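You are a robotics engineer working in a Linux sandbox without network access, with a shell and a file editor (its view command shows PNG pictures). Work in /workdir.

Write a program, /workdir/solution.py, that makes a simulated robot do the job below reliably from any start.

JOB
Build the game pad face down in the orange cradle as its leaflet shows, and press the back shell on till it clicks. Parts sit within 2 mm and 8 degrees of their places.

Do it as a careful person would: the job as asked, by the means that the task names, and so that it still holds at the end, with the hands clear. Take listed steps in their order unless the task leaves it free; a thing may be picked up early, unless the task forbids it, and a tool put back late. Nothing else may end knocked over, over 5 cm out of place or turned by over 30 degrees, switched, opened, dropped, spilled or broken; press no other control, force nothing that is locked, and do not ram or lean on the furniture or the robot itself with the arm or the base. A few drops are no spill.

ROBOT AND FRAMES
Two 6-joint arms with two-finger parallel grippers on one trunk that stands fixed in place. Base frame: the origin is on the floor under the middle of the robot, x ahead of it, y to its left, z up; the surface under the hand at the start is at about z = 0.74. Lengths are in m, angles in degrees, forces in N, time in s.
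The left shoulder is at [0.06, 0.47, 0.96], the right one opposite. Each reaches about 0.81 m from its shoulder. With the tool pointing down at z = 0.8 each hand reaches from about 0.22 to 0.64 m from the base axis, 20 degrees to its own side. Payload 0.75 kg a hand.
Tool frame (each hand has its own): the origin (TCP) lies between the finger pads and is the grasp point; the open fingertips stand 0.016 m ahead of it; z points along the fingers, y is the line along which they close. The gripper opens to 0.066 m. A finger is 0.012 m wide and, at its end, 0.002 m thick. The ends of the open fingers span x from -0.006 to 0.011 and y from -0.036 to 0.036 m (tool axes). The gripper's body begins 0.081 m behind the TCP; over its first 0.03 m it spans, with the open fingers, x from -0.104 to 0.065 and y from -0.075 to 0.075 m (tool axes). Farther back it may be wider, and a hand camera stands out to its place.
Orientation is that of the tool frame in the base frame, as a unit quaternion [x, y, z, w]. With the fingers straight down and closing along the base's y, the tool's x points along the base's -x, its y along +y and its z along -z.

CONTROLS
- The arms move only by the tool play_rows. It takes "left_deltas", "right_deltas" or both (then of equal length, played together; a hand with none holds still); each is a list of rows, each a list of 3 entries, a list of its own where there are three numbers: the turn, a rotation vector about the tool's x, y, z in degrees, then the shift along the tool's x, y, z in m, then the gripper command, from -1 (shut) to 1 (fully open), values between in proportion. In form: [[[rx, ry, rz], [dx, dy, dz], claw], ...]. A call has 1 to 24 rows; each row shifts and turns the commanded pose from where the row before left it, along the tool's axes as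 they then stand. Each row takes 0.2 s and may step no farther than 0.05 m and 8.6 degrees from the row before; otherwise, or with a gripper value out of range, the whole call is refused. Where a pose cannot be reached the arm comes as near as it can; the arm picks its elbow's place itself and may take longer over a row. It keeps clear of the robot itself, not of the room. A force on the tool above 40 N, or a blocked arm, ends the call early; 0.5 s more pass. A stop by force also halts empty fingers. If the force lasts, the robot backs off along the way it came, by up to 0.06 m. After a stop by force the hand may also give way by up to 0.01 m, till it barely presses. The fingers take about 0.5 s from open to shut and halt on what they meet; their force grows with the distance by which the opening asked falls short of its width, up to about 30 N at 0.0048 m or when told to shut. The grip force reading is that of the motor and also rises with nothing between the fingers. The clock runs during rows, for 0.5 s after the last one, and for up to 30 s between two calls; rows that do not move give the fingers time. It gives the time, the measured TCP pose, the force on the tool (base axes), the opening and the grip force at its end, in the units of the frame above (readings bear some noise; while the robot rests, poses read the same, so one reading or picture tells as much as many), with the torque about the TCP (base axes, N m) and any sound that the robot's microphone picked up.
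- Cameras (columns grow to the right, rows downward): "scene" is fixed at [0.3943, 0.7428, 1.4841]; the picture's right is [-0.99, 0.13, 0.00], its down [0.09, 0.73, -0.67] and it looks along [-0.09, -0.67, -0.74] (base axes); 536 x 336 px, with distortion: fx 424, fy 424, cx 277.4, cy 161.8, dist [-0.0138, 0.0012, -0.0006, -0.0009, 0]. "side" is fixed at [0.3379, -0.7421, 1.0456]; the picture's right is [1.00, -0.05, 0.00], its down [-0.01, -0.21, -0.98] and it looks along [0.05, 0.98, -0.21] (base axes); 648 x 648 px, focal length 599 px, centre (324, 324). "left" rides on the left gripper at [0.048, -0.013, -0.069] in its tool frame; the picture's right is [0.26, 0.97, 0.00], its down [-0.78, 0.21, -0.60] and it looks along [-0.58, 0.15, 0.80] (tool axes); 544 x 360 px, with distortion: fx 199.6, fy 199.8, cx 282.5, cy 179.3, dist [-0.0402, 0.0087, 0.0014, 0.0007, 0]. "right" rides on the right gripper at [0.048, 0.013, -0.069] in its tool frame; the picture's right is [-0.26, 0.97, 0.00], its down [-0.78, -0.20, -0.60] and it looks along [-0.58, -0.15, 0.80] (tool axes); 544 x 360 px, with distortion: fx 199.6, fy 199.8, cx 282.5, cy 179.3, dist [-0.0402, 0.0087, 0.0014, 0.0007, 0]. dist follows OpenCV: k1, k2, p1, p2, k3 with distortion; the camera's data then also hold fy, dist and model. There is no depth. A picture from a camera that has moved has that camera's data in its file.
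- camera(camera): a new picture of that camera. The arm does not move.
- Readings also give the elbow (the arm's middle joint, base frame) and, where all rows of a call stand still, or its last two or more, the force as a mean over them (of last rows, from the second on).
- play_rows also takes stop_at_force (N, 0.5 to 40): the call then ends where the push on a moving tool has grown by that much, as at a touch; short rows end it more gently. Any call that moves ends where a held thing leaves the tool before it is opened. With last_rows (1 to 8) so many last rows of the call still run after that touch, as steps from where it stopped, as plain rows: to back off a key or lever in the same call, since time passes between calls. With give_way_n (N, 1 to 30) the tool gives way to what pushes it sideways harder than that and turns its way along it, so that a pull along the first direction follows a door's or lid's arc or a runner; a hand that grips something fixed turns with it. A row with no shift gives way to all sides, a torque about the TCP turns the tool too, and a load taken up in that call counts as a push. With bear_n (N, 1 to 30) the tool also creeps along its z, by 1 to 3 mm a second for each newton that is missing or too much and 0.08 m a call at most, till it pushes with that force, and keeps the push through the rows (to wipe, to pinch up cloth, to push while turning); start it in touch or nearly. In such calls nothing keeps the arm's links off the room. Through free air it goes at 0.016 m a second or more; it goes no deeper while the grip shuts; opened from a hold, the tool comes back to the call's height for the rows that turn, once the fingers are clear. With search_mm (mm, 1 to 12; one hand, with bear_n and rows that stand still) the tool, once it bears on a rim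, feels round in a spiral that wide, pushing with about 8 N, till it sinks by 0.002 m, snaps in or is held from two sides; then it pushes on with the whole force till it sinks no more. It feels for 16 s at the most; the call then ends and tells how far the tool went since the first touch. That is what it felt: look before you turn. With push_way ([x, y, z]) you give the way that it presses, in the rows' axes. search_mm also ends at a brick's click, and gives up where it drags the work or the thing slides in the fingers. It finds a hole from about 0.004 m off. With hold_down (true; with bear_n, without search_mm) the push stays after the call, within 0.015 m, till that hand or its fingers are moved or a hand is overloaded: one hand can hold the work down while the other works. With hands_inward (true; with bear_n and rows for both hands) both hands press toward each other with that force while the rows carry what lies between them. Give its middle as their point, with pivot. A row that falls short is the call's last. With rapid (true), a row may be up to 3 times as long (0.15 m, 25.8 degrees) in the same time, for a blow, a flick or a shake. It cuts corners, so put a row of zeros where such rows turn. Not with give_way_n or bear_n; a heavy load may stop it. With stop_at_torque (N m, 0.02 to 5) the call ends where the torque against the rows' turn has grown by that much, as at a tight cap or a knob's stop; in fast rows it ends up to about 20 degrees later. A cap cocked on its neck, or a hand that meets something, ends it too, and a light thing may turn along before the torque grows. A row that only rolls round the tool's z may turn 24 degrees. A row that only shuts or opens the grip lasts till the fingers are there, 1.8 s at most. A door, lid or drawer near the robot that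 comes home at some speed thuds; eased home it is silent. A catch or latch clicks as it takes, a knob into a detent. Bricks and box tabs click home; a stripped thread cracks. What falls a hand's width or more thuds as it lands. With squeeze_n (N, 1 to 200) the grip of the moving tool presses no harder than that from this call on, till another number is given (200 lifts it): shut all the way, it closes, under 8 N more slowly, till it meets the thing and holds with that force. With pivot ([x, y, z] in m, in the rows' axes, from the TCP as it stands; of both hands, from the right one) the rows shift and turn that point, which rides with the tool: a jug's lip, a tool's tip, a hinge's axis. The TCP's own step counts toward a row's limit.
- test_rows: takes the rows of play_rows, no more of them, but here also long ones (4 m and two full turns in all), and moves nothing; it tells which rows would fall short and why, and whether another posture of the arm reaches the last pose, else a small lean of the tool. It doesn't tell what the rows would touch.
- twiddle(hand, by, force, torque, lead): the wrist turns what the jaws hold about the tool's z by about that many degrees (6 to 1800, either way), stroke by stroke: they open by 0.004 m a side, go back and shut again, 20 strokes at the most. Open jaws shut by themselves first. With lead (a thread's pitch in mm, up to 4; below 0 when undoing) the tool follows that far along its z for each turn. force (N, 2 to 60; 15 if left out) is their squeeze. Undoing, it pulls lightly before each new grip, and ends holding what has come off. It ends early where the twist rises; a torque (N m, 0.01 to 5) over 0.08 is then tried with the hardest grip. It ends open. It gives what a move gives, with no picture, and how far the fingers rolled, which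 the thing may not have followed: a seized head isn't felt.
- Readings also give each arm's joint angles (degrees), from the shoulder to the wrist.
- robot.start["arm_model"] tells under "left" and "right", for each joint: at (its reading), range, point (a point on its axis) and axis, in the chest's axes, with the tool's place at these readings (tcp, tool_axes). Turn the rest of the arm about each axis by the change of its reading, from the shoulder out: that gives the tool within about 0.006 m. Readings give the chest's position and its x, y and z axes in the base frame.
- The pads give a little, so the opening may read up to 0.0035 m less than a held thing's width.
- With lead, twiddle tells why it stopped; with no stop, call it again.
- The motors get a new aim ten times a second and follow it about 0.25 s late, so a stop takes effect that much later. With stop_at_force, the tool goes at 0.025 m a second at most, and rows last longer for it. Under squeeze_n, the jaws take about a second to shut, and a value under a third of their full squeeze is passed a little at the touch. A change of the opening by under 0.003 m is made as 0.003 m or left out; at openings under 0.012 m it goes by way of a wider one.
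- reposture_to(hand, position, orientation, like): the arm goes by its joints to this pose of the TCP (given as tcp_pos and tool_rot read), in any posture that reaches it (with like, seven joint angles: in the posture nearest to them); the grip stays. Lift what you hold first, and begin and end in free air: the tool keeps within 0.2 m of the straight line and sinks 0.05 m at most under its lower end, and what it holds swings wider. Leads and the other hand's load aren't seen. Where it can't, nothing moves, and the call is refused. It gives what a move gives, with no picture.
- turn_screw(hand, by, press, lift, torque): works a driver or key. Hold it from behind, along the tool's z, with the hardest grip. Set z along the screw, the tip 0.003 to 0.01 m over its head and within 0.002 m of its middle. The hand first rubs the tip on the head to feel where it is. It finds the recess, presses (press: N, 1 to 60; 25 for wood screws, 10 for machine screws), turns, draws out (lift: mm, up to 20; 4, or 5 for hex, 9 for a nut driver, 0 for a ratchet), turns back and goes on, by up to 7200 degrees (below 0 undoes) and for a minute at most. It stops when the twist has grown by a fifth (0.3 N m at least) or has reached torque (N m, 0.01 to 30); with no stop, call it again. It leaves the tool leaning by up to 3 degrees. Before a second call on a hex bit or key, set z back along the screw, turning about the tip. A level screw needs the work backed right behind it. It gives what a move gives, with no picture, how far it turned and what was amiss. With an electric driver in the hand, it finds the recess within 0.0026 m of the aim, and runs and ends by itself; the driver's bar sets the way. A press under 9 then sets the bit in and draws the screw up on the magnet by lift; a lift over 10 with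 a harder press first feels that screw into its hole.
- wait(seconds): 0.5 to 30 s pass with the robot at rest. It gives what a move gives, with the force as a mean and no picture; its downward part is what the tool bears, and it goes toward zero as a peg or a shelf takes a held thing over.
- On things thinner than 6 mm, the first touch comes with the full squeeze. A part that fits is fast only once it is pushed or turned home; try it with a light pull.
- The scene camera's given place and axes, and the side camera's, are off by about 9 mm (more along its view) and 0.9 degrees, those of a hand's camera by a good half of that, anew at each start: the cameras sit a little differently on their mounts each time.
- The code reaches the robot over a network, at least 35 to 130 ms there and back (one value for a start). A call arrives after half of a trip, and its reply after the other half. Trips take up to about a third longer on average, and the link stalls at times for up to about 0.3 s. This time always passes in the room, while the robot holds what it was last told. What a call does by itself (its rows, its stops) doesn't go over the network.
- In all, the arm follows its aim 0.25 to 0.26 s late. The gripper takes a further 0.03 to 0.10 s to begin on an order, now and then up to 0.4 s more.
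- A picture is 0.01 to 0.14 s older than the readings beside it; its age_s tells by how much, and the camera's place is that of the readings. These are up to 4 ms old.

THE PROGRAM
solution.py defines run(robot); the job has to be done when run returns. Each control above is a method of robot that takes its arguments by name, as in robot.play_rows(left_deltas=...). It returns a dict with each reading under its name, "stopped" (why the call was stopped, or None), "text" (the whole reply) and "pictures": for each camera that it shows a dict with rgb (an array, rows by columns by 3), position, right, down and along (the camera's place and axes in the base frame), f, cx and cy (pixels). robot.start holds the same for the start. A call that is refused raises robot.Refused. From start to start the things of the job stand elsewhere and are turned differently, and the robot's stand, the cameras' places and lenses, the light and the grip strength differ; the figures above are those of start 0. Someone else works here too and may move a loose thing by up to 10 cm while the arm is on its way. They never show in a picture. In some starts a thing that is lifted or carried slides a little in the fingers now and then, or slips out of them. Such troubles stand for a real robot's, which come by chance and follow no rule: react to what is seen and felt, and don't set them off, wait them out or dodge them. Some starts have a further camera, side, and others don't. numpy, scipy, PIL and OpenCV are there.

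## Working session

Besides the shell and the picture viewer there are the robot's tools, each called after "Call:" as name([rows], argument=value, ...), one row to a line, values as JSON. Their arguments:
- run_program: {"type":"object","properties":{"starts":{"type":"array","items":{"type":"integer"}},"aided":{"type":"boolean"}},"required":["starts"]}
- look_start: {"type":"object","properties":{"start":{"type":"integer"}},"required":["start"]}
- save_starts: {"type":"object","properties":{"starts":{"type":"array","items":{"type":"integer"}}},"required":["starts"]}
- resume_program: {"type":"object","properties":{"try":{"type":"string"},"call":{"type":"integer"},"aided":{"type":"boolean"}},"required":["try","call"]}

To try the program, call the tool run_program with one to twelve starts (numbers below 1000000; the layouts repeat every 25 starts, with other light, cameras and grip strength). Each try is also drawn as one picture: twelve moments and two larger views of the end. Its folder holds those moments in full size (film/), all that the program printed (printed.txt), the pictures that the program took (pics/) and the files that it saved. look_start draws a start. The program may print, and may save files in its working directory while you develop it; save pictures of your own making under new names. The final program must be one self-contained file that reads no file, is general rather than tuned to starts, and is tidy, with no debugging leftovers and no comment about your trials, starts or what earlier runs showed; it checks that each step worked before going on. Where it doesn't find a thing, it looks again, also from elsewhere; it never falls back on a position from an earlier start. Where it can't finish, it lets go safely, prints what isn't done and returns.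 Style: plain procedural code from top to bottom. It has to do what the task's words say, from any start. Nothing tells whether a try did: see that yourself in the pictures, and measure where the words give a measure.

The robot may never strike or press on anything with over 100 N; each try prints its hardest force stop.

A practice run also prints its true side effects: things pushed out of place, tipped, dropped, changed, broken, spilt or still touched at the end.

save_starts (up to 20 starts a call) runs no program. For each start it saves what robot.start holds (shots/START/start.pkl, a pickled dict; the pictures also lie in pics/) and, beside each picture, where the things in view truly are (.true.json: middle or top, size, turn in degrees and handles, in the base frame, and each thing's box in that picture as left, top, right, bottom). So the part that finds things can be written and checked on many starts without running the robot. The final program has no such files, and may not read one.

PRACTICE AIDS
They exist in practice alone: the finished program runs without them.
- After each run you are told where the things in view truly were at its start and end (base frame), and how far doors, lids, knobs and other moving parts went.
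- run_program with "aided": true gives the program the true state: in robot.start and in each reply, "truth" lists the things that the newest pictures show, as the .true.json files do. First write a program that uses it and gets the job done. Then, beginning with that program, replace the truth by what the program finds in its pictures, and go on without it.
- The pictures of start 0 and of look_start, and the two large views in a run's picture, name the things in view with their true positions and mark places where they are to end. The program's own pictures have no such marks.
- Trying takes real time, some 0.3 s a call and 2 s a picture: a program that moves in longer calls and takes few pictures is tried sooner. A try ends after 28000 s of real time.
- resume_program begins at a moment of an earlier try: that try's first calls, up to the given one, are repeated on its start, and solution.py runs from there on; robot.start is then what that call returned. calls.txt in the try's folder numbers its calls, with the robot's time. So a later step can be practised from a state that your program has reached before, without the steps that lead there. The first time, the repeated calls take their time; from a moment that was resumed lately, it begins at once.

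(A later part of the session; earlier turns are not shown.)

View /workdir/runs/039_start505/film.png

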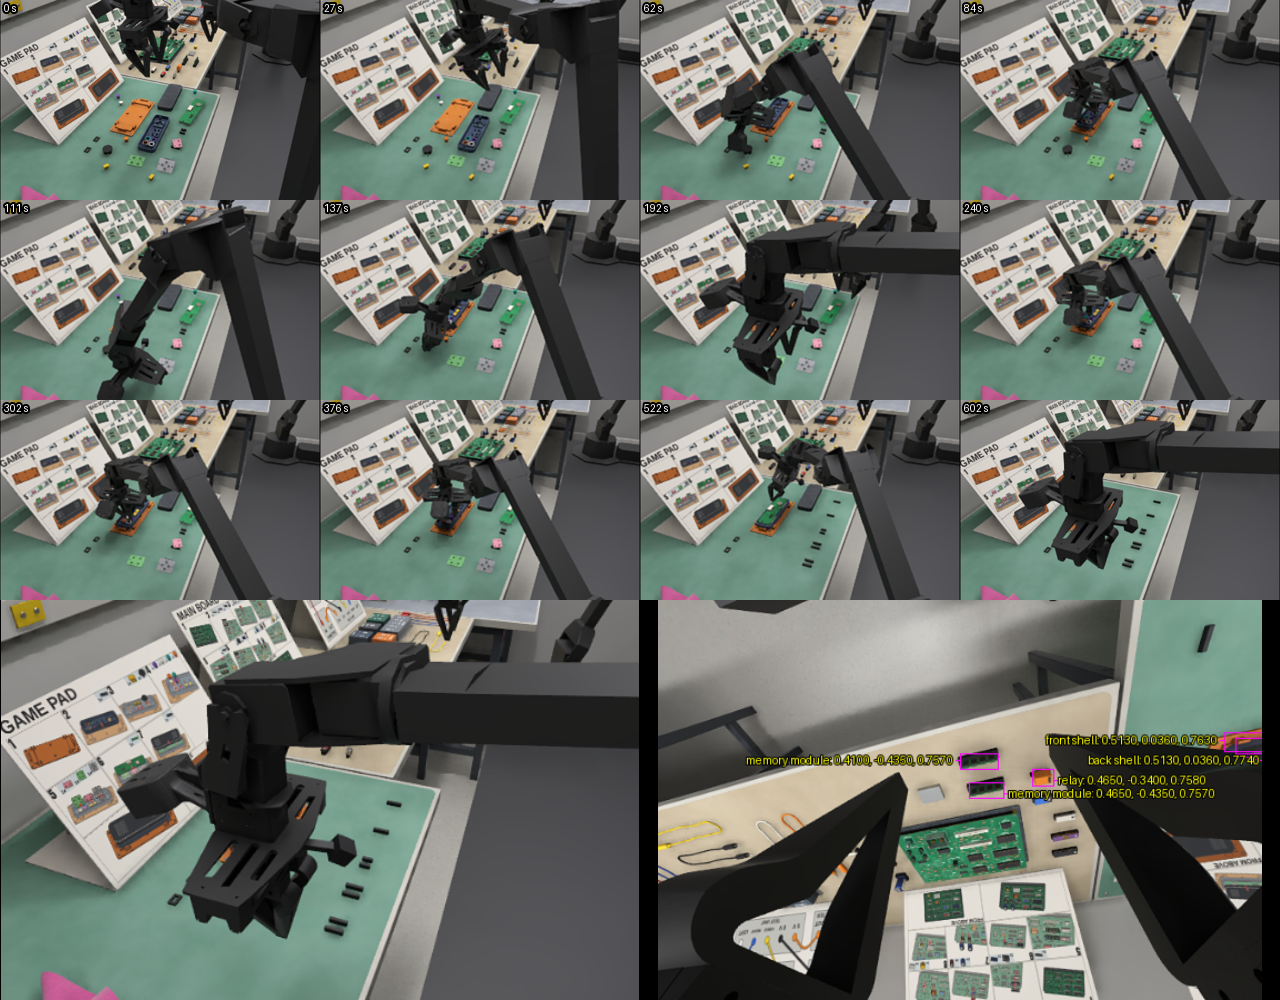

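Call:
run_program(starts=[512,513,514,515,516,517,518,519,520,521,522,523], aided=false)

```text
start 512: the program ran to its end; ended at 581 s after 428 calls; force stops 0; side effects: none; picture: runs/040_start512/film.png
truly, at the start (base frame, m): front shell middle [0.461, 0.302, 0.752], turned 92.0 degrees; direction key middle [0.541, -0.029, 0.747], turned -41.0 degrees; pad button middle [0.506, -0.112, 0.747], turned 167.0 degrees; pad button middle [0.354, 0.097, 0.747], turned 46.0 degrees; pad button middle [0.377, 0.048, 0.747], turned 2.0 degrees; pad button middle [0.274, -0.178, 0.747], turned 129.0 degrees; menu key middle [0.533, 0.126, 0.747], turned -149.0 degrees; menu key middle [0.441, -0.159, 0.747], turned -54.0 degrees; direction contact pad middle [0.383, 0.254, 0.742], turned -92.0 degrees; button contact pad middle [0.365, 0.176, 0.742], turned -54.0 degrees; menu contact pad middle [0.232, 0.035, 0.742], turned -91.0 degrees; pad circuit board middle [0.298, -0.056, 0.751], turned -92.0 degrees; back shell middle [0.37, -0.068, 0.748], turned -88.0 degrees; pink cloth middle [0.466, 0.483, 0.759], its own corners [[0.438, 0.444, 0.741], [0.393, 0.515, 0.76], [0.396, 0.457, 0.757], [0.597, 0.419, 0.757]], 23% lying open; clock oscillator middle [0.415, -0.275, 0.751], turned -90.0 degrees; program chip middle [0.47, -0.275, 0.749], turned -90.0 degrees
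truly, at the end (base frame, m): front shell middle [0.463, 0.035, 0.763], turned -90.0 degrees; direction key middle [0.462, -0.01, 0.755], turned -90.0 degrees; pad button middle [0.473, 0.09, 0.755], turned 48.0 degrees; pad button middle [0.473, 0.07, 0.755], turned -9.0 degrees; pad button middle [0.453, 0.09, 0.755], turned 25.0 degrees; pad button middle [0.453, 0.07, 0.755], turned 10.0 degrees; menu key middle [0.451, 0.026, 0.755], turned -90.0 degrees; menu key middle [0.452, 0.045, 0.755], turned 89.0 degrees; direction contact pad middle [0.462, -0.01, 0.765], turned 90.0 degrees; button contact pad middle [0.463, 0.08, 0.765], turned 90.0 degrees; menu contact pad middle [0.458, 0.036, 0.765], turned -90.0 degrees; pad circuit board middle [0.462, 0.036, 0.772], turned -90.0 degrees; back shell middle [0.463, 0.035, 0.774], turned -90.0 degrees; memory module middle [0.36, -0.435, 0.757], turned -90.0 degrees; memory module middle [0.415, -0.435, 0.757], turned -90.0 degrees; relay middle [0.415, -0.34, 0.758], turned -90.0 degrees
The game pad is built and its back shell has clicked home.

start 513: the program ran to its end; ended at 725 s after 517 calls; force stops 0; side effects: none; picture: runs/040_start513/film.png
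truly, at the start (base frame, m): front shell middle [0.355, 0.13, 0.752], turned -79.0 degrees; direction key middle [0.358, 0.373, 0.747], turned -156.0 degrees; pad button middle [0.551, -0.134, 0.747], turned 45.0 degrees; pad button middle [0.54, 0.06, 0.747], turned -138.0 degrees; pad button middle [0.485, 0.223, 0.747], turned -123.0 degrees; pad button middle [0.483, -0.112, 0.747], turned 178.0 degrees; menu key middle [0.426, 0.156, 0.747], turned 35.0 degrees; menu key middle [0.48, 0.278, 0.747], turned 13.0 degrees; direction contact pad middle [0.358, 0.314, 0.742], turned -87.0 degrees; button contact pad middle [0.249, 0.161, 0.742], turned -90.0 degrees; menu contact pad middle [0.272, 0.038, 0.748], turned -80.0 degrees; pad circuit board middle [0.267, -0.093, 0.753], turned -85.0 degrees; back shell middle [0.374, -0.083, 0.748], turned -85.0 degrees; clock oscillator middle [0.415, -0.275, 0.751], turned -90.0 degrees; program chip middle [0.47, -0.275, 0.749], turned -90.0 degrees; relay middle [0.415, -0.34, 0.758], turned -90.0 degrees
truly, at the end (base frame, m): front shell middle [0.463, 0.035, 0.763], turned -90.0 degrees; direction key middle [0.463, -0.009, 0.755], turned 90.0 degrees; pad button middle [0.473, 0.091, 0.755], turned -88.0 degrees; pad button middle [0.473, 0.071, 0.755], turned -170.0 degrees; pad button middle [0.453, 0.091, 0.755], turned -124.0 degrees; pad button middle [0.453, 0.07, 0.755], turned -120.0 degrees; menu key middle [0.452, 0.026, 0.755], turned 90.0 degrees; menu key middle [0.452, 0.045, 0.755], turned 90.0 degrees; direction contact pad middle [0.463, -0.01, 0.765], turned 90.0 degrees; button contact pad middle [0.463, 0.08, 0.765], turned 90.0 degrees; menu contact pad middle [0.458, 0.036, 0.765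], turned -90.0 degrees; pad circuit board middle [0.462, 0.036, 0.772], turned -90.0 degrees; back shell middle [0.463, 0.035, 0.774], turned -90.0 degrees; memory module middle [0.36, -0.435, 0.757], turned -90.0 degrees; memory module middle [0.415, -0.435, 0.757], turned -90.0 degrees; relay middle [0.415, -0.34, 0.758], turned -90.0 degrees
The game pad is built and its back shell has clicked home.

start 514: the program ran to its end; ended at 625 s after 438 calls; force stops 0; side effects: none; picture: runs/040_start514/film.png
truly, at the start (base frame, m): front shell middle [0.353, 0.037, 0.752], turned -94.0 degrees; direction key middle [0.367, 0.205, 0.747], turned -52.0 degrees; pad button middle [0.465, -0.235, 0.747], turned -170.0 degrees; pad button middle [0.551, 0.041, 0.747], turned 2.0 degrees; pad button middle [0.531, -0.225, 0.747], turned 50.0 degrees; pad button middle [0.515, -0.266, 0.747], turned -106.0 degrees; menu key middle [0.54, 0.244, 0.747], turned -14.0 degrees; menu key middle [0.224, -0.056, 0.747], turned -116.0 degrees; direction contact pad middle [0.26, 0.121, 0.748], turned -90.0 degrees; button contact pad middle [0.272, 0.045, 0.748], turned -87.0 degrees; menu contact pad middle [0.254, -0.011, 0.742], turned -88.0 degrees; pad circuit board middle [0.273, -0.18, 0.753], turned -90.0 degrees; back shell middle [0.352, -0.189, 0.748], turned -96.0 degrees; clock oscillator middle [0.415, -0.375, 0.751], turned -90.0 degrees; pink cloth middle [0.466, 0.383, 0.759], its own corners [[0.438, 0.345, 0.741], [0.393, 0.415, 0.76], [0.396, 0.358, 0.757], [0.597, 0.32, 0.757]], 23% lying open; program chip middle [0.47, -0.375, 0.749], turned -90.0 degrees
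truly, at the end (base frame, m): front shell middle [0.463, -0.065, 0.763], turned -90.0 degrees; direction key middle [0.462, -0.11, 0.755], turned -90.0 degrees; pad button middle [0.473, -0.011, 0.755], turned 76.0 degrees; pad button middle [0.473, -0.03, 0.755], turned -27.0 degrees; pad button middle [0.452, -0.011, 0.755], turned -11.0 degrees; pad button middle [0.453, -0.031, 0.755], turned 23.0 degrees; menu key middle [0.451, -0.075, 0.755], turned -90.0 degrees; menu key middle [0.451, -0.056, 0.755], turned 90.0 degrees; direction contact pad middle [0.463, -0.11, 0.765], turned -90.0 degrees; button contact pad middle [0.462, -0.02, 0.765], turned 90.0 degrees; menu contact pad middle [0.458, -0.065, 0.765], turned -90.0 degrees; pad circuit board middle [0.463, -0.065, 0.772], turned -90.0 degrees; back shell middle [0.463, -0.065, 0.774], turned 90.0 degrees; memory module middle [0.36, -0.535, 0.757], turned -90.0 degrees; clock oscillator middle [0.415, -0.375, 0.751], turned -90.0 degrees; contact cleaner can middle [0.283, 0.615, 0.792], turned -90.0 degrees
The game pad is built and its back shell has clicked home.

start 515: the program ran to its end; ended at 625 s after 447 calls; force stops 0; side effects: none; picture: runs/040_start515/film.png
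truly, at the start (base frame, m): front shell middle [0.391, 0.276, 0.752], turned 161.0 degrees; direction key middle [0.638, 0.055, 0.747], turned 26.0 degrees; pad button middle [0.662, -0.095, 0.747], turned -105.0 degrees; pad button middle [0.625, -0.122, 0.747], turned -149.0 degrees; pad button middle [0.657, -0.18, 0.747], turned 29.0 degrees; pad button middle [0.436, -0.212, 0.747], turned -136.0 degrees; menu key middle [0.491, 0.149, 0.747], turned -105.0 degrees; menu key middle [0.468, 0.187, 0.747], turned -153.0 degrees; direction contact pad middle [0.425, 0.133, 0.742], turned -67.0 degrees; button contact pad middle [0.411, 0.059, 0.742], turned -69.0 degrees; menu contact pad middle [0.321, 0.01, 0.75], turned -126.0 degrees; pad circuit board middle [0.313, -0.117, 0.753], turned -86.0 degrees; back shell middle [0.405, -0.069, 0.748], turned -94.0 degrees; clock oscillator middle [0.465, -0.325, 0.751], turned -90.0 degrees; pink cloth middle [0.516, 0.433, 0.759], its own corners [[0.488, 0.395, 0.741], [0.443, 0.465, 0.76], [0.446, 0.408, 0.757], [0.647, 0.37, 0.757]], 23% lying open; program chip middle [0.52, -0.325, 0.749], turned -90.0 degrees
truly, at the end (base frame, m): front shell middle [0.513, -0.015, 0.763], turned -90.0 degrees; direction key middle [0.512, -0.06, 0.755], turned -90.0 degrees; pad button middle [0.523, 0.04, 0.755], turned -59.0 degrees; pad button middle [0.523, 0.02, 0.755], turned -139.0 degrees; pad button middle [0.502, 0.04, 0.755], turned 57.0 degrees; pad button middle [0.503, 0.02, 0.755], turned 18.0 degrees; menu key middle [0.502, -0.025, 0.755], turned -90.0 degrees; menu key middle [0.502, -0.006, 0.755], turned -90.0 degrees; direction contact pad middle [0.513, -0.06, 0.765], turned -90.0 degrees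; button contact pad middle [0.513, 0.03, 0.765], turned -90.0 degrees; menu contact pad middle [0.508, -0.015, 0.765], turned -90.0 degrees; pad circuit board middle [0.513, -0.015, 0.772], turned -90.0 degrees; back shell middle [0.513, -0.015, 0.774], turned -90.0 degrees; memory module middle [0.41, -0.485, 0.757], turned -90.0 degrees; relay middle [0.465, -0.39, 0.758], turned -90.0 degrees; memory module middle [0.465, -0.485, 0.757], turned -90.0 degrees
The game pad is built and its back shell has clicked home.

start 516: the program ran to its end; ended at 485 s after 389 calls; force stops 0; side effects: none; picture: runs/040_start516/film.png
truly, at the start (base frame, m): front shell middle [0.417, 0.173, 0.752], turned 143.0 degrees; direction key middle [0.617, -0.079, 0.747], turned -121.0 degrees; pad button middle [0.591, -0.246, 0.747], turned 166.0 degrees; pad button middle [0.619, -0.162, 0.747], turned -44.0 degrees; pad button middle [0.284, -0.094, 0.747], turned -12.0 degrees; pad button middle [0.446, -0.3, 0.747], turned -87.0 degrees; menu key middle [0.427, -0.075, 0.747], turned -25.0 degrees; menu key middle [0.515, -0.243, 0.747], turned 105.0 degrees; direction contact pad middle [0.411, 0.026, 0.742], turned -101.0 degrees; button contact pad middle [0.331, -0.026, 0.75], turned -95.0 degrees; menu contact pad middle [0.323, -0.095, 0.75], turned -90.0 degrees; pad circuit board middle [0.317, -0.265, 0.753], turned -88.0 degrees; back shell middle [0.393, -0.209, 0.748], turned -90.0 degrees; clock oscillator middle [0.465, -0.425, 0.751], turned -90.0 degrees; program chip middle [0.52, -0.425, 0.749], turned -90.0 degrees; relay middle [0.465, -0.49, 0.758], turned -90.0 degrees
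truly, at the end (base frame, m): front shell middle [0.513, -0.115, 0.763], turned -90.0 degrees; direction key middle [0.513, -0.16, 0.755], turned 180.0 degrees; pad button middle [0.523, -0.061, 0.755], turned -83.0 degrees; pad button middle [0.522, -0.081, 0.755], turned -22.0 degrees; pad button middle [0.503, -0.061, 0.755], turned -148.0 degrees; pad button middle [0.503, -0.081, 0.755], turned 57.0 degrees; menu key middle [0.502, -0.106, 0.755], turned 90.0 degrees; menu key middle [0.502, -0.125, 0.755], turned 90.0 degrees; direction contact pad middle [0.513, -0.16, 0.765], turned -90.0 degrees; button contact pad middle [0.512, -0.07, 0.765], turned 90.0 degrees; menu contact pad middle [0.508, -0.115, 0.765], turned -90.0 degrees; pad circuit board middle [0.512, -0.115, 0.772], turned -90.0 degrees; back shell middle [0.513, -0.115, 0.774], turned 90.0 degrees; contact cleaner can middle [0.333, 0.565, 0.792], turned -90.0 degrees; clock oscillator middle [0.465, -0.425, 0.751], turned -90.0 degrees; relay middle [0.465, -0.49, 0.758], turned -90.0 degrees
The game pad is built and its back shell has clicked home.

start 517: the program ran to its end; ended at 537 s after 420 calls; force stops 0; side effects: none; picture: runs/040_start517/film.png
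truly, at the start (base frame, m): front shell middle [0.345, 0.008, 0.752], turned 88.0 degrees; direction key middle [0.415, 0.051, 0.747], turned -64.0 degrees; pad button middle [0.554, 0.041, 0.747], turned 30.0 degrees; pad button middle [0.555, 0.004, 0.747], turned 176.0 degrees; pad button middle [0.261, -0.288, 0.747], turned 32.0 degrees; pad button middle [0.57, -0.041, 0.747], turned -125.0 degrees; menu key middle [0.47, 0.153, 0.747], turned 139.0 degrees; menu key middle [0.414, -0.083, 0.747], turned -144.0 degrees; direction contact pad middle [0.363, 0.147, 0.742], turned -88.0 degrees; button contact pad middle [0.271, 0.01, 0.749], turned -90.0 degrees; menu contact pad middle [0.35, -0.128, 0.742], turned -106.0 degrees; pad circuit board middle [0.26, -0.181, 0.753], turned -89.0 degrees; back shell middle [0.406, -0.232, 0.748], turned -150.0 degrees; clock oscillator middle [0.415, -0.375, 0.751], turned -90.0 degrees; program chip middle [0.47, -0.375, 0.749], turned -90.0 degrees; relay middle [0.415, -0.44, 0.758], turned -90.0 degrees
truly, at the end (base frame, m): front shell middle [0.463, -0.065, 0.763], turned -90.0 degrees; direction key middle [0.463, -0.111, 0.755], turned -90.0 degrees; pad button middle [0.473, -0.01, 0.755], turned -55.0 degrees; pad button middle [0.473, -0.03, 0.755], turned -144.0 degrees; pad button middle [0.453, -0.01, 0.755], turned 174.0 degrees; pad button middle [0.452, -0.03, 0.755], turned -95.0 degrees; menu key middle [0.452, -0.075, 0.755], turned 90.0 degrees; menu key middle [0.452, -0.056, 0.755], turned -90.0 degrees; direction contact pad middle [0.463, -0.11, 0.765], turned -90.0 degrees; button contact pad middle [0.463, -0.02, 0.765], turned 90.0 degrees; menu contact pad middle [0.458,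 -0.065, 0.765], turned -89.0 degrees; pad circuit board middle [0.463, -0.065, 0.772], turned -90.0 degrees; back shell middle [0.463, -0.065, 0.774], turned 90.0 degrees; relay middle [0.415, -0.44, 0.758], turned -90.0 degrees; memory module middle [0.36, -0.535, 0.757], turned -90.0 degrees; clock oscillator middle [0.415, -0.375, 0.751], turned -90.0 degrees
The game pad is built and its back shell has clicked home.

start 518: the program ran to its end; ended at 614 s after 438 calls; force stops 0; side effects: none; picture: runs/040_start518/film.png
truly, at the start (base frame, m): front shell middle [0.46, 0.216, 0.752], turned -118.0 degrees; direction key middle [0.583, 0.049, 0.747], turned -19.0 degrees; pad button middle [0.292, 0.0, 0.747], turned -74.0 degrees; pad button middle [0.609, -0.053, 0.747], turned 175.0 degrees; pad button middle [0.463, -0.205, 0.747], turned 166.0 degrees; pad button middle [0.497, -0.177, 0.747], turned 17.0 degrees; menu key middle [0.577, 0.161, 0.747], turned 21.0 degrees; menu key middle [0.52, -0.138, 0.747], turned -74.0 degrees; direction contact pad middle [0.321, 0.145, 0.742], turned -115.0 degrees; button contact pad middle [0.339, 0.061, 0.742], turned -74.0 degrees; menu contact pad middle [0.25, 0.087, 0.747], turned -110.0 degrees; pad circuit board middle [0.279, -0.114, 0.753], turned -101.0 degrees; back shell middle [0.375, -0.11, 0.748], turned -81.0 degrees; clock oscillator middle [0.415, -0.325, 0.751], turned -90.0 degrees; pink cloth middle [0.466, 0.433, 0.759], its own corners [[0.438, 0.394, 0.741], [0.393, 0.465, 0.76], [0.396, 0.407, 0.757], [0.597, 0.369, 0.757]], 23% lying open; program chip middle [0.47, -0.325, 0.749], turned -90.0 degrees
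truly, at the end (base frame, m): front shell middle [0.463, -0.015, 0.763], turned -90.0 degrees; direction key middle [0.462, -0.06, 0.755], turned 0.0 degrees; pad button middle [0.473, 0.04, 0.755], turned 46.0 degrees; pad button middle [0.473, 0.02, 0.755], turned 161.0 degrees; pad button middle [0.452, 0.039, 0.755], turned 4.0 degrees; pad button middle [0.452, 0.02, 0.755], turned 127.0 degrees; menu key middle [0.451, -0.025, 0.755], turned -90.0 degrees; menu key middle [0.451, -0.006, 0.755], turned -90.0 degrees; direction contact pad middle [0.463, -0.06, 0.765], turned -90.0 degrees; button contact pad middle [0.463, 0.03, 0.765], turned 90.0 degrees; menu contact pad middle [0.458, -0.015, 0.765], turned -90.0 degrees; pad circuit board middle [0.463, -0.015, 0.772], turned -90.0 degrees; back shell middle [0.463, -0.015, 0.774], turned -90.0 degrees; memory module middle [0.36, -0.485, 0.757], turned -90.0 degrees; relay middle [0.415, -0.39, 0.758], turned -90.0 degrees; memory module middle [0.415, -0.485, 0.757], turned -90.0 degrees
The game pad is built and its back shell has clicked home.

start 519: the program ran to its end; ended at 588 s after 444 calls; force stops 0; side effects: none; picture: runs/040_start519/film.png
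truly, at the start (base frame, m): front shell middle [0.444, 0.005, 0.752], turned 45.0 degrees; direction key middle [0.54, 0.189, 0.747], turned -56.0 degrees; pad button middle [0.613, -0.128, 0.747], turned 52.0 degrees; pad button middle [0.53, -0.306, 0.747], turned 89.0 degrees; pad button middle [0.416, -0.142, 0.747], turned 2.0 degrees; pad button middle [0.487, -0.268, 0.747], turned -3.0 degrees; menu key middle [0.297, -0.008, 0.747], turned -2.0 degrees; menu key middle [0.582, -0.212, 0.747], turned 69.0 degrees; direction contact pad middle [0.375, 0.141, 0.742], turned -78.0 degrees; button contact pad middle [0.305, 0.034, 0.749], turned -94.0 degrees; menu contact pad middle [0.366, -0.111, 0.742], turned -96.0 degrees; pad circuit board middle [0.302, -0.21, 0.752], turned -94.0 degrees; back shell middle [0.406, -0.253, 0.748], turned -95.0 degrees; clock oscillator middle [0.465, -0.425, 0.751], turned -90.0 degrees; program chip middle [0.52, -0.425, 0.749], turned -90.0 degrees; relay middle [0.465, -0.49, 0.758], turned -90.0 degrees
truly, at the end (base frame, m): front shell middle [0.513, -0.115, 0.763], turned -90.0 degrees; direction key middle [0.513, -0.16, 0.755], turned -90.0 degrees; pad button middle [0.523, -0.06, 0.755], turned 115.0 degrees; pad button middle [0.523, -0.08, 0.755], turned -163.0 degrees; pad button middle [0.502, -0.06, 0.755], turned 50.0 degrees; pad button middle [0.502, -0.081, 0.755], turned 3.0 degrees; menu key middle [0.502, -0.106, 0.755], turned 90.0 degrees; direction contact pad middle [0.513, -0.16, 0.765], turned -90.0 degrees; button contact pad middle [0.513, -0.07, 0.765], turned 90.0 degrees; menu contact pad middle [0.508, -0.115, 0.765], turned -90.0 degrees; pad circuit board middle [0.513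, -0.115, 0.772], turned -90.0 degrees; back shell middle [0.513, -0.115, 0.774], turned 90.0 degrees; contact cleaner can middle [0.333, 0.565, 0.792], turned -90.0 degrees; clock oscillator middle [0.465, -0.425, 0.751], turned -90.0 degrees; relay middle [0.465, -0.49, 0.758], turned -90.0 degrees; memory module middle [0.41, -0.585, 0.757], turned -90.0 degrees
The game pad is built and its back shell has clicked home.

start 520: the program ran to its end; ended at 653 s after 466 calls; force stops 0; side effects: none; picture: runs/040_start520/film.png
truly, at the start (base frame, m): front shell middle [0.405, 0.075, 0.752], turned -82.0 degrees; direction key middle [0.609, -0.013, 0.747], turned 116.0 degrees; pad button middle [0.36, -0.17, 0.747], turned 151.0 degrees; pad button middle [0.588, -0.166, 0.747], turned -76.0 degrees; pad button middle [0.59, 0.146, 0.747], turned 145.0 degrees; pad button middle [0.561, -0.215, 0.747], turned -72.0 degrees; menu key middle [0.61, 0.186, 0.747], turned -107.0 degrees; menu key middle [0.427, 0.274, 0.747], turned -78.0 degrees; direction contact pad middle [0.401, 0.22, 0.742], turned -65.0 degrees; button contact pad middle [0.299, 0.077, 0.748], turned -93.0 degrees; menu contact pad middle [0.33, 0.019, 0.749], turned -99.0 degrees; pad circuit board middle [0.298, -0.14, 0.751], turned -98.0 degrees; back shell middle [0.413, -0.12, 0.748], turned -90.0 degrees; clock oscillator middle [0.465, -0.325, 0.751], turned -90.0 degrees; program chip middle [0.52, -0.325, 0.749], turned -90.0 degrees; relay middle [0.465, -0.39, 0.758], turned -90.0 degrees
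truly, at the end (base frame, m): front shell middle [0.513, -0.015, 0.763], turned -90.0 degrees; direction key middle [0.512, -0.061, 0.755], turned 90.0 degrees; pad button middle [0.523, 0.039, 0.755], turned -87.0 degrees; pad button middle [0.522, 0.019, 0.755], turned -68.0 degrees; pad button middle [0.503, 0.04, 0.755], turned 94.0 degrees; pad button middle [0.503, 0.02, 0.755], turned 18.0 degrees; menu key middle [0.502, -0.006, 0.755], turned -90.0 degrees; menu key middle [0.502, -0.025, 0.755], turned -90.0 degrees; direction contact pad middle [0.513, -0.061, 0.765], turned -90.0 degrees; button contact pad middle [0.512, 0.03, 0.765], turned 90.0 degrees; menu contact pad middle [0.507, -0.016, 0.765], turned -90.0 degrees; pad circuit board middle [0.512, -0.016, 0.772], turned -90.0 degrees; back shell middle [0.513, -0.015, 0.774], turned -90.0 degrees; memory module middle [0.41, -0.485, 0.757], turned -90.0 degrees; relay middle [0.465, -0.39, 0.758], turned -90.0 degrees; memory module middle [0.465, -0.485, 0.757], turned -90.0 degrees
The game pad is built and its back shell has clicked home.

start 521: the program ran to its end; ended at 477 s after 371 calls; force stops 0; side effects: none; picture: runs/040_start521/film.png
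truly, at the start (base frame, m): front shell middle [0.486, 0.17, 0.752], turned -78.0 degrees; direction key middle [0.428, 0.013, 0.747], turned -172.0 degrees; pad button middle [0.602, -0.042, 0.747], turned -136.0 degrees; pad button middle [0.277, -0.065, 0.747], turned 64.0 degrees; pad button middle [0.633, -0.091, 0.747], turned 153.0 degrees; pad button middle [0.277, -0.147, 0.747], turned -44.0 degrees; menu key middle [0.407, -0.047, 0.747], turned -76.0 degrees; menu key middle [0.622, -0.128, 0.747], turned -49.0 degrees; direction contact pad middle [0.36, 0.152, 0.742], turned -68.0 degrees; button contact pad middle [0.33, 0.034, 0.75], turned -127.0 degrees; menu contact pad middle [0.332, -0.044, 0.75], turned -106.0 degrees; pad circuit board middle [0.323, -0.18, 0.753], turned -90.0 degrees; back shell middle [0.423, -0.174, 0.748], turned -68.0 degrees; clock oscillator middle [0.465, -0.375, 0.751], turned -90.0 degrees; program chip middle [0.52, -0.375, 0.749], turned -90.0 degrees; relay middle [0.465, -0.44, 0.758], turned -90.0 degrees
truly, at the end (base frame, m): front shell middle [0.513, -0.065, 0.763], turned -90.0 degrees; direction key middle [0.512, -0.11, 0.755], turned 179.0 degrees; pad button middle [0.523, -0.01, 0.755], turned -85.0 degrees; pad button middle [0.523, -0.03, 0.755], turned 176.0 degrees; pad button middle [0.502, -0.01, 0.755], turned 149.0 degrees; pad button middle [0.502, -0.03, 0.755], turned 162.0 degrees; menu key middle [0.501, -0.056, 0.755], turned -90.0 degrees; menu key middle [0.501, -0.075, 0.755], turned -90.0 degrees; direction contact pad middle [0.513, -0.11, 0.765], turned -90.0 degrees; button contact pad middle [0.512, -0.02, 0.765], turned 90.0 degrees; menu contact pad middle [0.507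, -0.065, 0.765], turned -90.0 degrees; pad circuit board middle [0.512, -0.065, 0.772], turned -90.0 degrees; back shell middle [0.513, -0.065, 0.774], turned -90.0 degrees; memory module middle [0.41, -0.535, 0.757], turned -90.0 degrees; contact cleaner can middle [0.333, 0.615, 0.792], turned -90.0 degrees; relay middle [0.465, -0.44, 0.758], turned -90.0 degrees
The game pad is built and its back shell has clicked home.

start 522: the program ran to its end; ended at 570 s after 438 calls; force stops 0; side effects: none; picture: runs/040_start522/film.png
truly, at the start (base frame, m): front shell middle [0.371, -0.034, 0.752], turned -98.0 degrees; direction key middle [0.464, 0.058, 0.747], turned -103.0 degrees; pad button middle [0.468, -0.273, 0.747], turned -151.0 degrees; pad button middle [0.228, -0.323, 0.747], turned -176.0 degrees; pad button middle [0.535, -0.094, 0.747], turned 85.0 degrees; pad button middle [0.532, -0.322, 0.747], turned -76.0 degrees; menu key middle [0.418, 0.137, 0.747], turned -118.0 degrees; menu key middle [0.461, 0.176, 0.747], turned -10.0 degrees; direction contact pad middle [0.326, 0.108, 0.742], turned -61.0 degrees; button contact pad middle [0.287, -0.002, 0.748], turned -81.0 degrees; menu contact pad middle [0.25, -0.092, 0.746], turned -100.0 degrees; pad circuit board middle [0.248, -0.216, 0.751], turned -85.0 degrees; back shell middle [0.346, -0.247, 0.748], turned -87.0 degrees; clock oscillator middle [0.415, -0.425, 0.751], turned -90.0 degrees; program chip middle [0.47, -0.425, 0.749], turned -90.0 degrees; relay middle [0.415, -0.49, 0.758], turned -90.0 degrees
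truly, at the end (base frame, m): front shell middle [0.463, -0.115, 0.763], turned -90.0 degrees; direction key middle [0.463, -0.16, 0.755], turned 180.0 degrees; pad button middle [0.473, -0.061, 0.755], turned -46.0 degrees; pad button middle [0.473, -0.08, 0.755], turned 42.0 degrees; pad button middle [0.453, -0.061, 0.755], turned 94.0 degrees; pad button middle [0.452, -0.08, 0.755], turned -13.0 degrees; menu key middle [0.452, -0.106, 0.755], turned -89.0 degrees; menu key middle [0.452, -0.125, 0.755], turned -90.0 degrees; direction contact pad middle [0.463, -0.16, 0.765], turned -90.0 degrees; button contact pad middle [0.463, -0.071, 0.765], turned -90.0 degrees; menu contact pad middle [0.458, -0.115, 0.765], turned -90.0 degrees; pad circuit board middle [0.463, -0.115, 0.772], turned -90.0 degrees; back shell middle [0.463, -0.115, 0.774], turned -90.0 degrees; contact cleaner can middle [0.283, 0.565, 0.792], turned -90.0 degrees; clock oscillator middle [0.415, -0.425, 0.751], turned -90.0 degrees; relay middle [0.415, -0.49, 0.758], turned -90.0 degrees
The game pad is built and its back shell has clicked home.

start 523: the program ran to its end; ended at 1210 s after 760 calls; force stops 0; side effects: none; picture: runs/040_start523/film.png
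truly, at the start (base frame, m): front shell middle [0.464, 0.294, 0.752], turned -13.0 degrees; direction key middle [0.302, 0.226, 0.747], turned 103.0 degrees; pad button middle [0.49, -0.217, 0.747], turned -141.0 degrees; pad button middle [0.577, -0.032, 0.747], turned 84.0 degrees; pad button middle [0.516, -0.122, 0.747], turned -94.0 degrees; pad button middle [0.587, 0.107, 0.747], turned 174.0 degrees; menu key middle [0.548, 0.11, 0.747], turned -7.0 degrees; menu key middle [0.348, 0.041, 0.747], turned -114.0 degrees; direction contact pad middle [0.366, 0.201, 0.742], turned -110.0 degrees; button contact pad middle [0.349, 0.093, 0.747], turned -89.0 degrees; menu contact pad middle [0.311, -0.011, 0.748], turned -104.0 degrees; pad circuit board middle [0.314, -0.155, 0.753], turned -93.0 degrees; back shell middle [0.41, -0.045, 0.748], turned -90.0 degrees; pink cloth middle [0.516, 0.433, 0.759], its own corners [[0.488, 0.394, 0.741], [0.443, 0.465, 0.76], [0.446, 0.407, 0.757], [0.647, 0.369, 0.757]], 23% lying open; clock oscillator middle [0.465, -0.325, 0.751], turned -90.0 degrees; program chip middle [0.52, -0.325, 0.749], turned -90.0 degrees
truly, at the end (base frame, m): front shell middle [0.513, -0.015, 0.763], turned -90.0 degrees; direction key middle [0.513, -0.06, 0.755], turned 90.0 degrees; pad button middle [0.523, 0.04, 0.755], turned 164.0 degrees; pad button middle [0.523, 0.02, 0.755], turned 25.0 degrees; pad button middle [0.503, 0.04, 0.755], turned -112.0 degrees; pad button middle [0.503, 0.02, 0.755], turned -171.0 degrees; menu key middle [0.502, -0.025, 0.755], turned 90.0 degrees; menu key middle [0.502, -0.006, 0.755], turned -90.0 degrees; direction contact pad middle [0.513, -0.06, 0.765], turned -90.0 degrees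; button contact pad middle [0.513, 0.03, 0.765], turned -90.0 degrees; menu contact pad middle [0.508, -0.015, 0.765], turned -90.0 degrees; pad circuit board middle [0.512, -0.015, 0.772], turned -90.0 degrees; back shell middle [0.513, -0.015, 0.774], turned -90.0 degrees; memory module middle [0.41, -0.485, 0.757], turned -90.0 degrees; relay middle [0.465, -0.39, 0.758], turned -90.0 degrees; memory module middle [0.465, -0.485, 0.757], turned -90.0 degrees
The game pad is built and its back shell has clicked home.
```

```bash
cd /workdir; ls runs/040_start519/pics | grep -c png; ls runs/040_start519/pics | grep png | tail -50 | tr '\n' ' '; echo; ls runs/040_start523/pics | grep -c png; ls tools | tr '\n' ' '
```

```text
121
279_right.png 282_right.png 285_right.png 288_right.png 290_right.png 295_right.png 297_right.png 299_right.png 311_right.png 313_right.png 317_left.png 320_left.png 322_left.png 327_left.png 330_left.png 337_right.png 340_right.png 342_right.png 349_right.png 352_right.png 354_right.png 363_right.png 366_right.png 368_right.png 371_right.png 373_right.png 381_right.png 383_right.png 386_right.png 388_right.png 393_right.png 397_right.png 399_right.png 412_right.png 427_right.png 430_right.png 434_right.png 436_right.png 441_right.png 443_right.png 446_right.png 455_right.png 458_right.png 460_right.png 464_right.png 467_right.png 470_right.png 477_right.png 479_right.png 483_right.png 
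240
best.py build.py call.py cases.py dev.py dropsum.py ed.py edges.py gate.py hist.py jumps.py jumps2.py keyh.py mkck.py mont.py n.sh off.py plancases.py relog.py seatstat.py see.py starts.py study.py study2.py sum.py truth.py vs.py 
```

View /workdir/runs/040_start523/film.png

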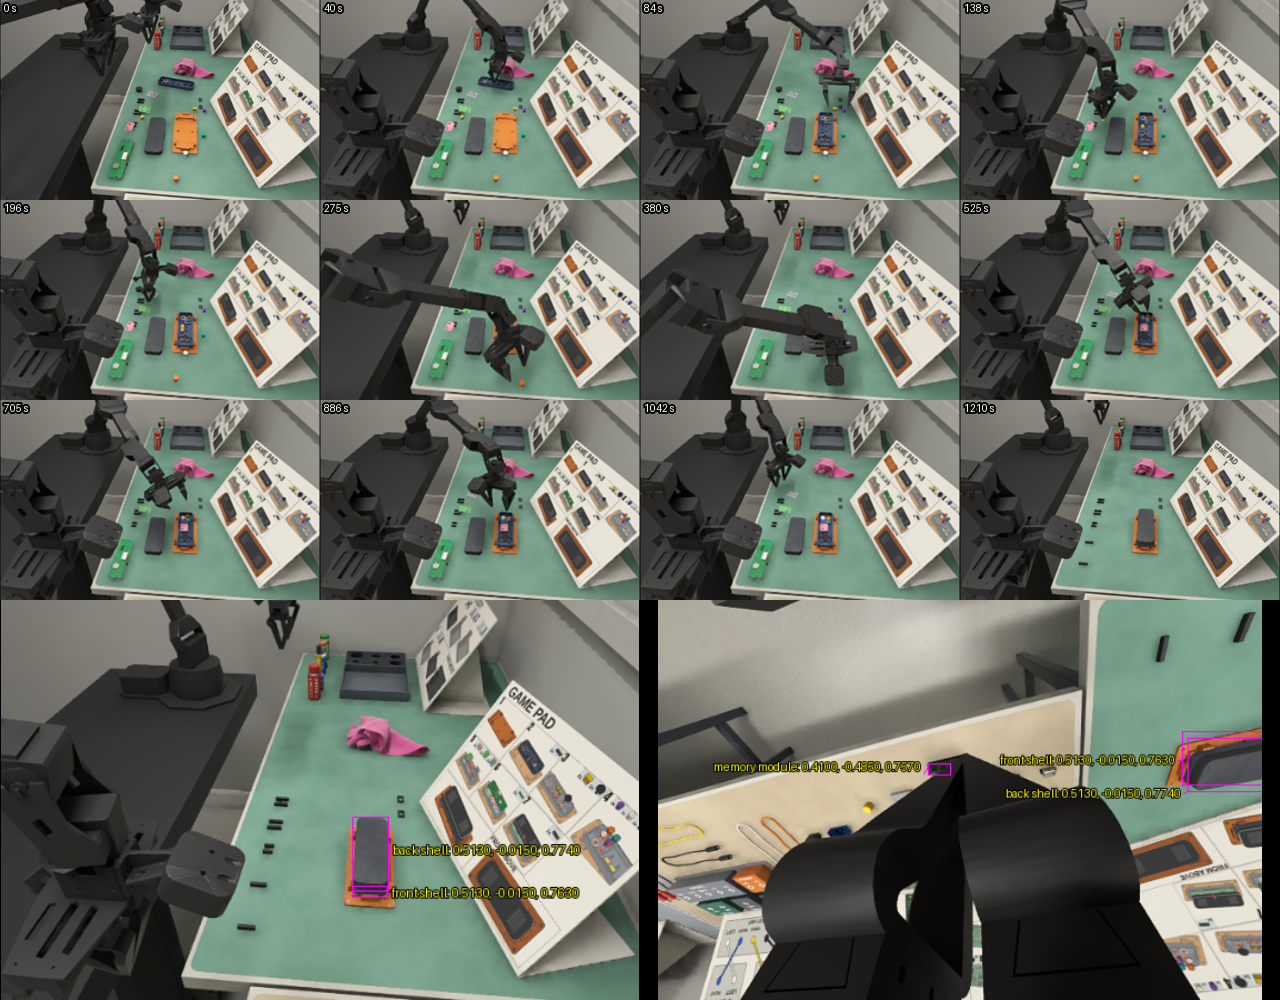

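```bash
cd /workdir; sed -n 1,30p tools/mont.py; grep -n "lid" src/*.py | cut -c1-200 | head -40
```

```text
src035: menu keys own gate/inside; run 034 aided 12/12 (423-434)
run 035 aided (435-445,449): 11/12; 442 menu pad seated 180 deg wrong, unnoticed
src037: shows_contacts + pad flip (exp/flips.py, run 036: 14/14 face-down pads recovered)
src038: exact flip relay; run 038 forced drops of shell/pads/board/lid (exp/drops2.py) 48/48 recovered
import sys,cv2,numpy as np,glob,os
# usage: mont.py out cols scale [rot] [crop=x0,y0,x1,y1] files...
out,cols,sc=sys.argv[1],int(sys.argv[2]),float(sys.argv[3]); fs=sys.argv[4:]
rot=False;crop=None;gam=1
while fs[0]=='rot' or '=' in fs[0]:
    a=fs.pop(0)
    if a=='rot': rot=True
    elif a.startswith('crop='): crop=list(map(int,a[5:].split(',')))
    elif a.startswith('gam='): gam=float(a[4:])
ims=[]
for f in fs:
    im=cv2.imread(f)
    if crop: im=im[crop[1]:crop[3],crop[0]:crop[2]]
    if rot: im=im[::-1,::-1]
    if gam!=1: im=(255*(im/255.)**gam).astype(np.uint8)
    im=cv2.resize(im,None,fx=sc,fy=sc,interpolation=cv2.INTER_CUBIC if sc>=1 else cv2.INTER_AREA)
    cv2.putText(im,os.path.basename(f)[:-4],(3,14),0,0.5,(0,255,255),1)
    ims.append(im)
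H=max(i.shape[0] for i in ims);W=max(i.shape[1] for i in ims)
ims=[np.pad(i,((0,H-i.shape[0]),(0,W-i.shape[1]),(0,0))) for i in ims]
while len(ims)%cols: ims.append(ims[0]*0)
cv2.imwrite(out,np.vstack([np.hstack(ims[i:i+cols]) for i in range(0,len(ims),cols)]))
src/b_mesh.py:33:    """Faces of a solid through (outline, height) levels, with holes right through it."""
src/c_models.py:109:    "lid": dict(bite=4, floor=4, play=0.5, gate=2.6, inside=1.9, let_go=1.3, lowest=-0.7, squeeze=25),
src/c_models.py:145:        make_part("back shell", "lid", back_shell_faces(), 2, (0, 0, 14), across[:5]),
src/d_vision.py:126:    """Slide the first body, level, over the picture by up to reach pixels: the best score and its pose there."""
src/d_vision.py:204:    seen = np.lib.stride_tricks.sliding_window_view(seen, len(taper), axis=1)
src/g_moving.py:237:    """Slide toward a tool pose while pressing down lightly and swinging from side to side."""
src/h_plan.py:132:    return grow(own, 2 * FREE_MARGIN + 2) & (part.kind in ("shell", "lid", "key")) & (part.parent is None)
src/i_job.py:153:    """Covariance of a held part's pose, from how it may turn and slide between the fingertips."""
src/i_job.py:187:    """Look at the assembly and at how the held part sits in the fingers, where it may have slid."""
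src/i_job.py:194:        slide = grip_doubt(part.pose, (2, 6, 2), (2, 0.2, 2))
src/i_job.py:195:        loosen(job, part, slide)
src/i_job.py:197:            loosen(job, part, -slide)
src/i_job.py:354:        travel(job, arm, side_view(job, arm, top, hand @ rot("z", turn), 0.2 if part.kind == "lid" else 0.14))
src/i_job.py:359:                base.sure = track(job, view, job.cradle if part.kind == "lid" else base)
src/i_job.py:382:    track(job, look(job, arm), part if part.kind == "lid" else job.shell)
src/i_job.py:387:def press_home(job, arm, lid):
src/i_job.py:390:        touch_top(job, arm, lid, x)
src/i_job.py:396:            note("PRESS", x, force, job.reply[arm.hand + "_contact_force"], apply(inverse(where(lid)) @ where(arm), FINGERTIP) * 1e3)  #dev
src/i_job.py:503:    if part.kind == "lid":
```

```bash
cd /workdir && ls runs/040_start523/pics | grep png | tr '\n' ' ' | sed 's/.png//g; s/_right/R/g; s/_left/L/g'; echo; awk '$2>480 && $2<1110' runs/040_start523/calls.txt | awk '{d=$2-p; p=$2; if (d>8) print $0, d}'; ls runs/040_start523/pics | head -8; cat runs/040_start523/pics/$(ls runs/040_start523/pics | grep json | sed -n 150p) | head -c 700
```

```text
000L 000R 000_scene 000_side 007R 009R 012R 016L 018L 021L 023L 026L 031L 034L 042L 044L 050L 053L 056L 066L 068L 071L 074L 077L 084L 086L 088L 098L 102L 105L 107L 112L 116L 125R 128R 130R 135R 139R 141R 150R 155L 158L 160L 165L 167L 175R 178R 180R 187R 189R 191R 201R 203R 207R 209R 212R 215R 218R 220R 226R 229R 237L 240L 242L 248L 250L 253L 263L 267R 270R 272R 278R 280R 283R 292R 294R 297R 300R 304R 306R 308R 322R 325L 328L 330L 335L 337L 339L 347L 349L 352L 355L 357L 361L 363L 365L 372L 375L 377L 379L 381L 383L 385L 387L 389L 391L 394L 396L 399L 402L 404L 410L 412L 414L 416L 418L 422L 424L 429L 431L 434L 436L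 442L 445L 449L 451L 456L 459L 462L 464L 470L 472L 475L 477L 482L 485L 488L 490L 495L 498L 501L 503L 506L 509L 511L 513L 515L 518R 520R 522R 525L 527L 529L 531L 533L 535L 537L 541R 543R 545R 547R 549R 551R 553R 556L 558L 560L 562L 566L 568L 573L 575L 577L 586L 588L 590L 592L 595L 598L 601L 603L 608L 610L 617L 621L 623L 628L 630L 632L 640L 642L 644L 646L 648L 651L 654L 656L 658L 660L 663L 665L 672L 674L 676L 684L 687L 690L 693L 695L 700L 702L 709R 712R 714R 719R 721R 723R 731R 733R 737L 740L 742L 746L 748L 750L 760L 762L 766R 768R 772R 774R 777R 788R 790R 792R 796R 798R 801R 810R 812R 
340 482.4 s play_rows 482.4
436 663.8 s play_rows 15.9
438 676.3 s play_rows 12.4
448 705.3 s play_rows 15.1
450 718.2 s play_rows 12.8
453 734.3 s play_rows 14.3
458 755.4 s play_rows 16.2
562 928.8 s play_rows 9.7
000_left.json
000_left.png
000_right.json
000_right.png
000_scene.json
000_scene.png
000_side.json
000_side.png
{"position": [0.4109, -0.1507, 1.0723], "right": [0.0105, 0.9991, 0.0417], "down": [0.8388, -0.0314, 0.5435], "along": [0.5443, 0.0291, -0.8384], "f": 199.6, "cx": 282.5, "cy": 179.3, "fy": 199.8, "dist": [-0.0402, 0.0087, 0.0014, 0.0007, 0], "model": "radial", "age_s": 0.027}
```

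```bash
cd /workdir && P=runs/040_start523/pics; f=""; for n in 355 357 361 365 372 375 379 383 387 391 394 399 404 410 414 418 424 429 434 442 449 456 462 470 477 485 495 503; do f="$f $P/${n}_left.png"; done; python tools/mont.py /tmp/m523a.png 4 0.72 $f; f=""; for n in 509 515 525 531 537 556 562 568 575 586 592 598 603 610 617 623 630 640 646 651 656 660 665 674 684 690 695 702; do f="$f $P/${n}_left.png"; done; python tools/mont.py /tmp/m523b.png 4 0.72 $f; P=runs/040_start519/pics; ls $P | grep png | tr '\n' ' ' | sed 's/.png//g; s/_right/R/g; s/_left/L/g'; python tools/mont.py /tmp/m519.png 4 0.8 $P/{282,285,288,295,299,311,313,337,342,349,354,363}_right.png
```

```text
000L 000R 000_scene 000_side 007R 009R 012R 016L 018L 020L 024R 027R 031R 034R 037R 047R 049R 051R 055R 057R 062R 064R 067R 078R 081R 084R 087R 093R 097R 099R 111R 113R 117L 121L 123L 129L 131L 139R 143R 145R 149R 152R 154R 163R 165R 168R 170R 177R 179R 181R 193R 195R 199R 201R 205R 207R 209R 219R 221R 225R 227R 234R 236R 238R 250R 252R 256R 258R 264R 266R 268R 279R 282R 285R 288R 290R 295R 297R 299R 311R 313R 317L 320L 322L 327L 330L 337R 340R 342R 349R 352R 354R 363R 366R 368R 371R 373R 381R 383R 386R 388R 393R 397R 399R 412R 427R 430R 434R 436R 441R 443R 446R 455R 458R 460R 464R 467R 470R 477R 479R 483R 
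```

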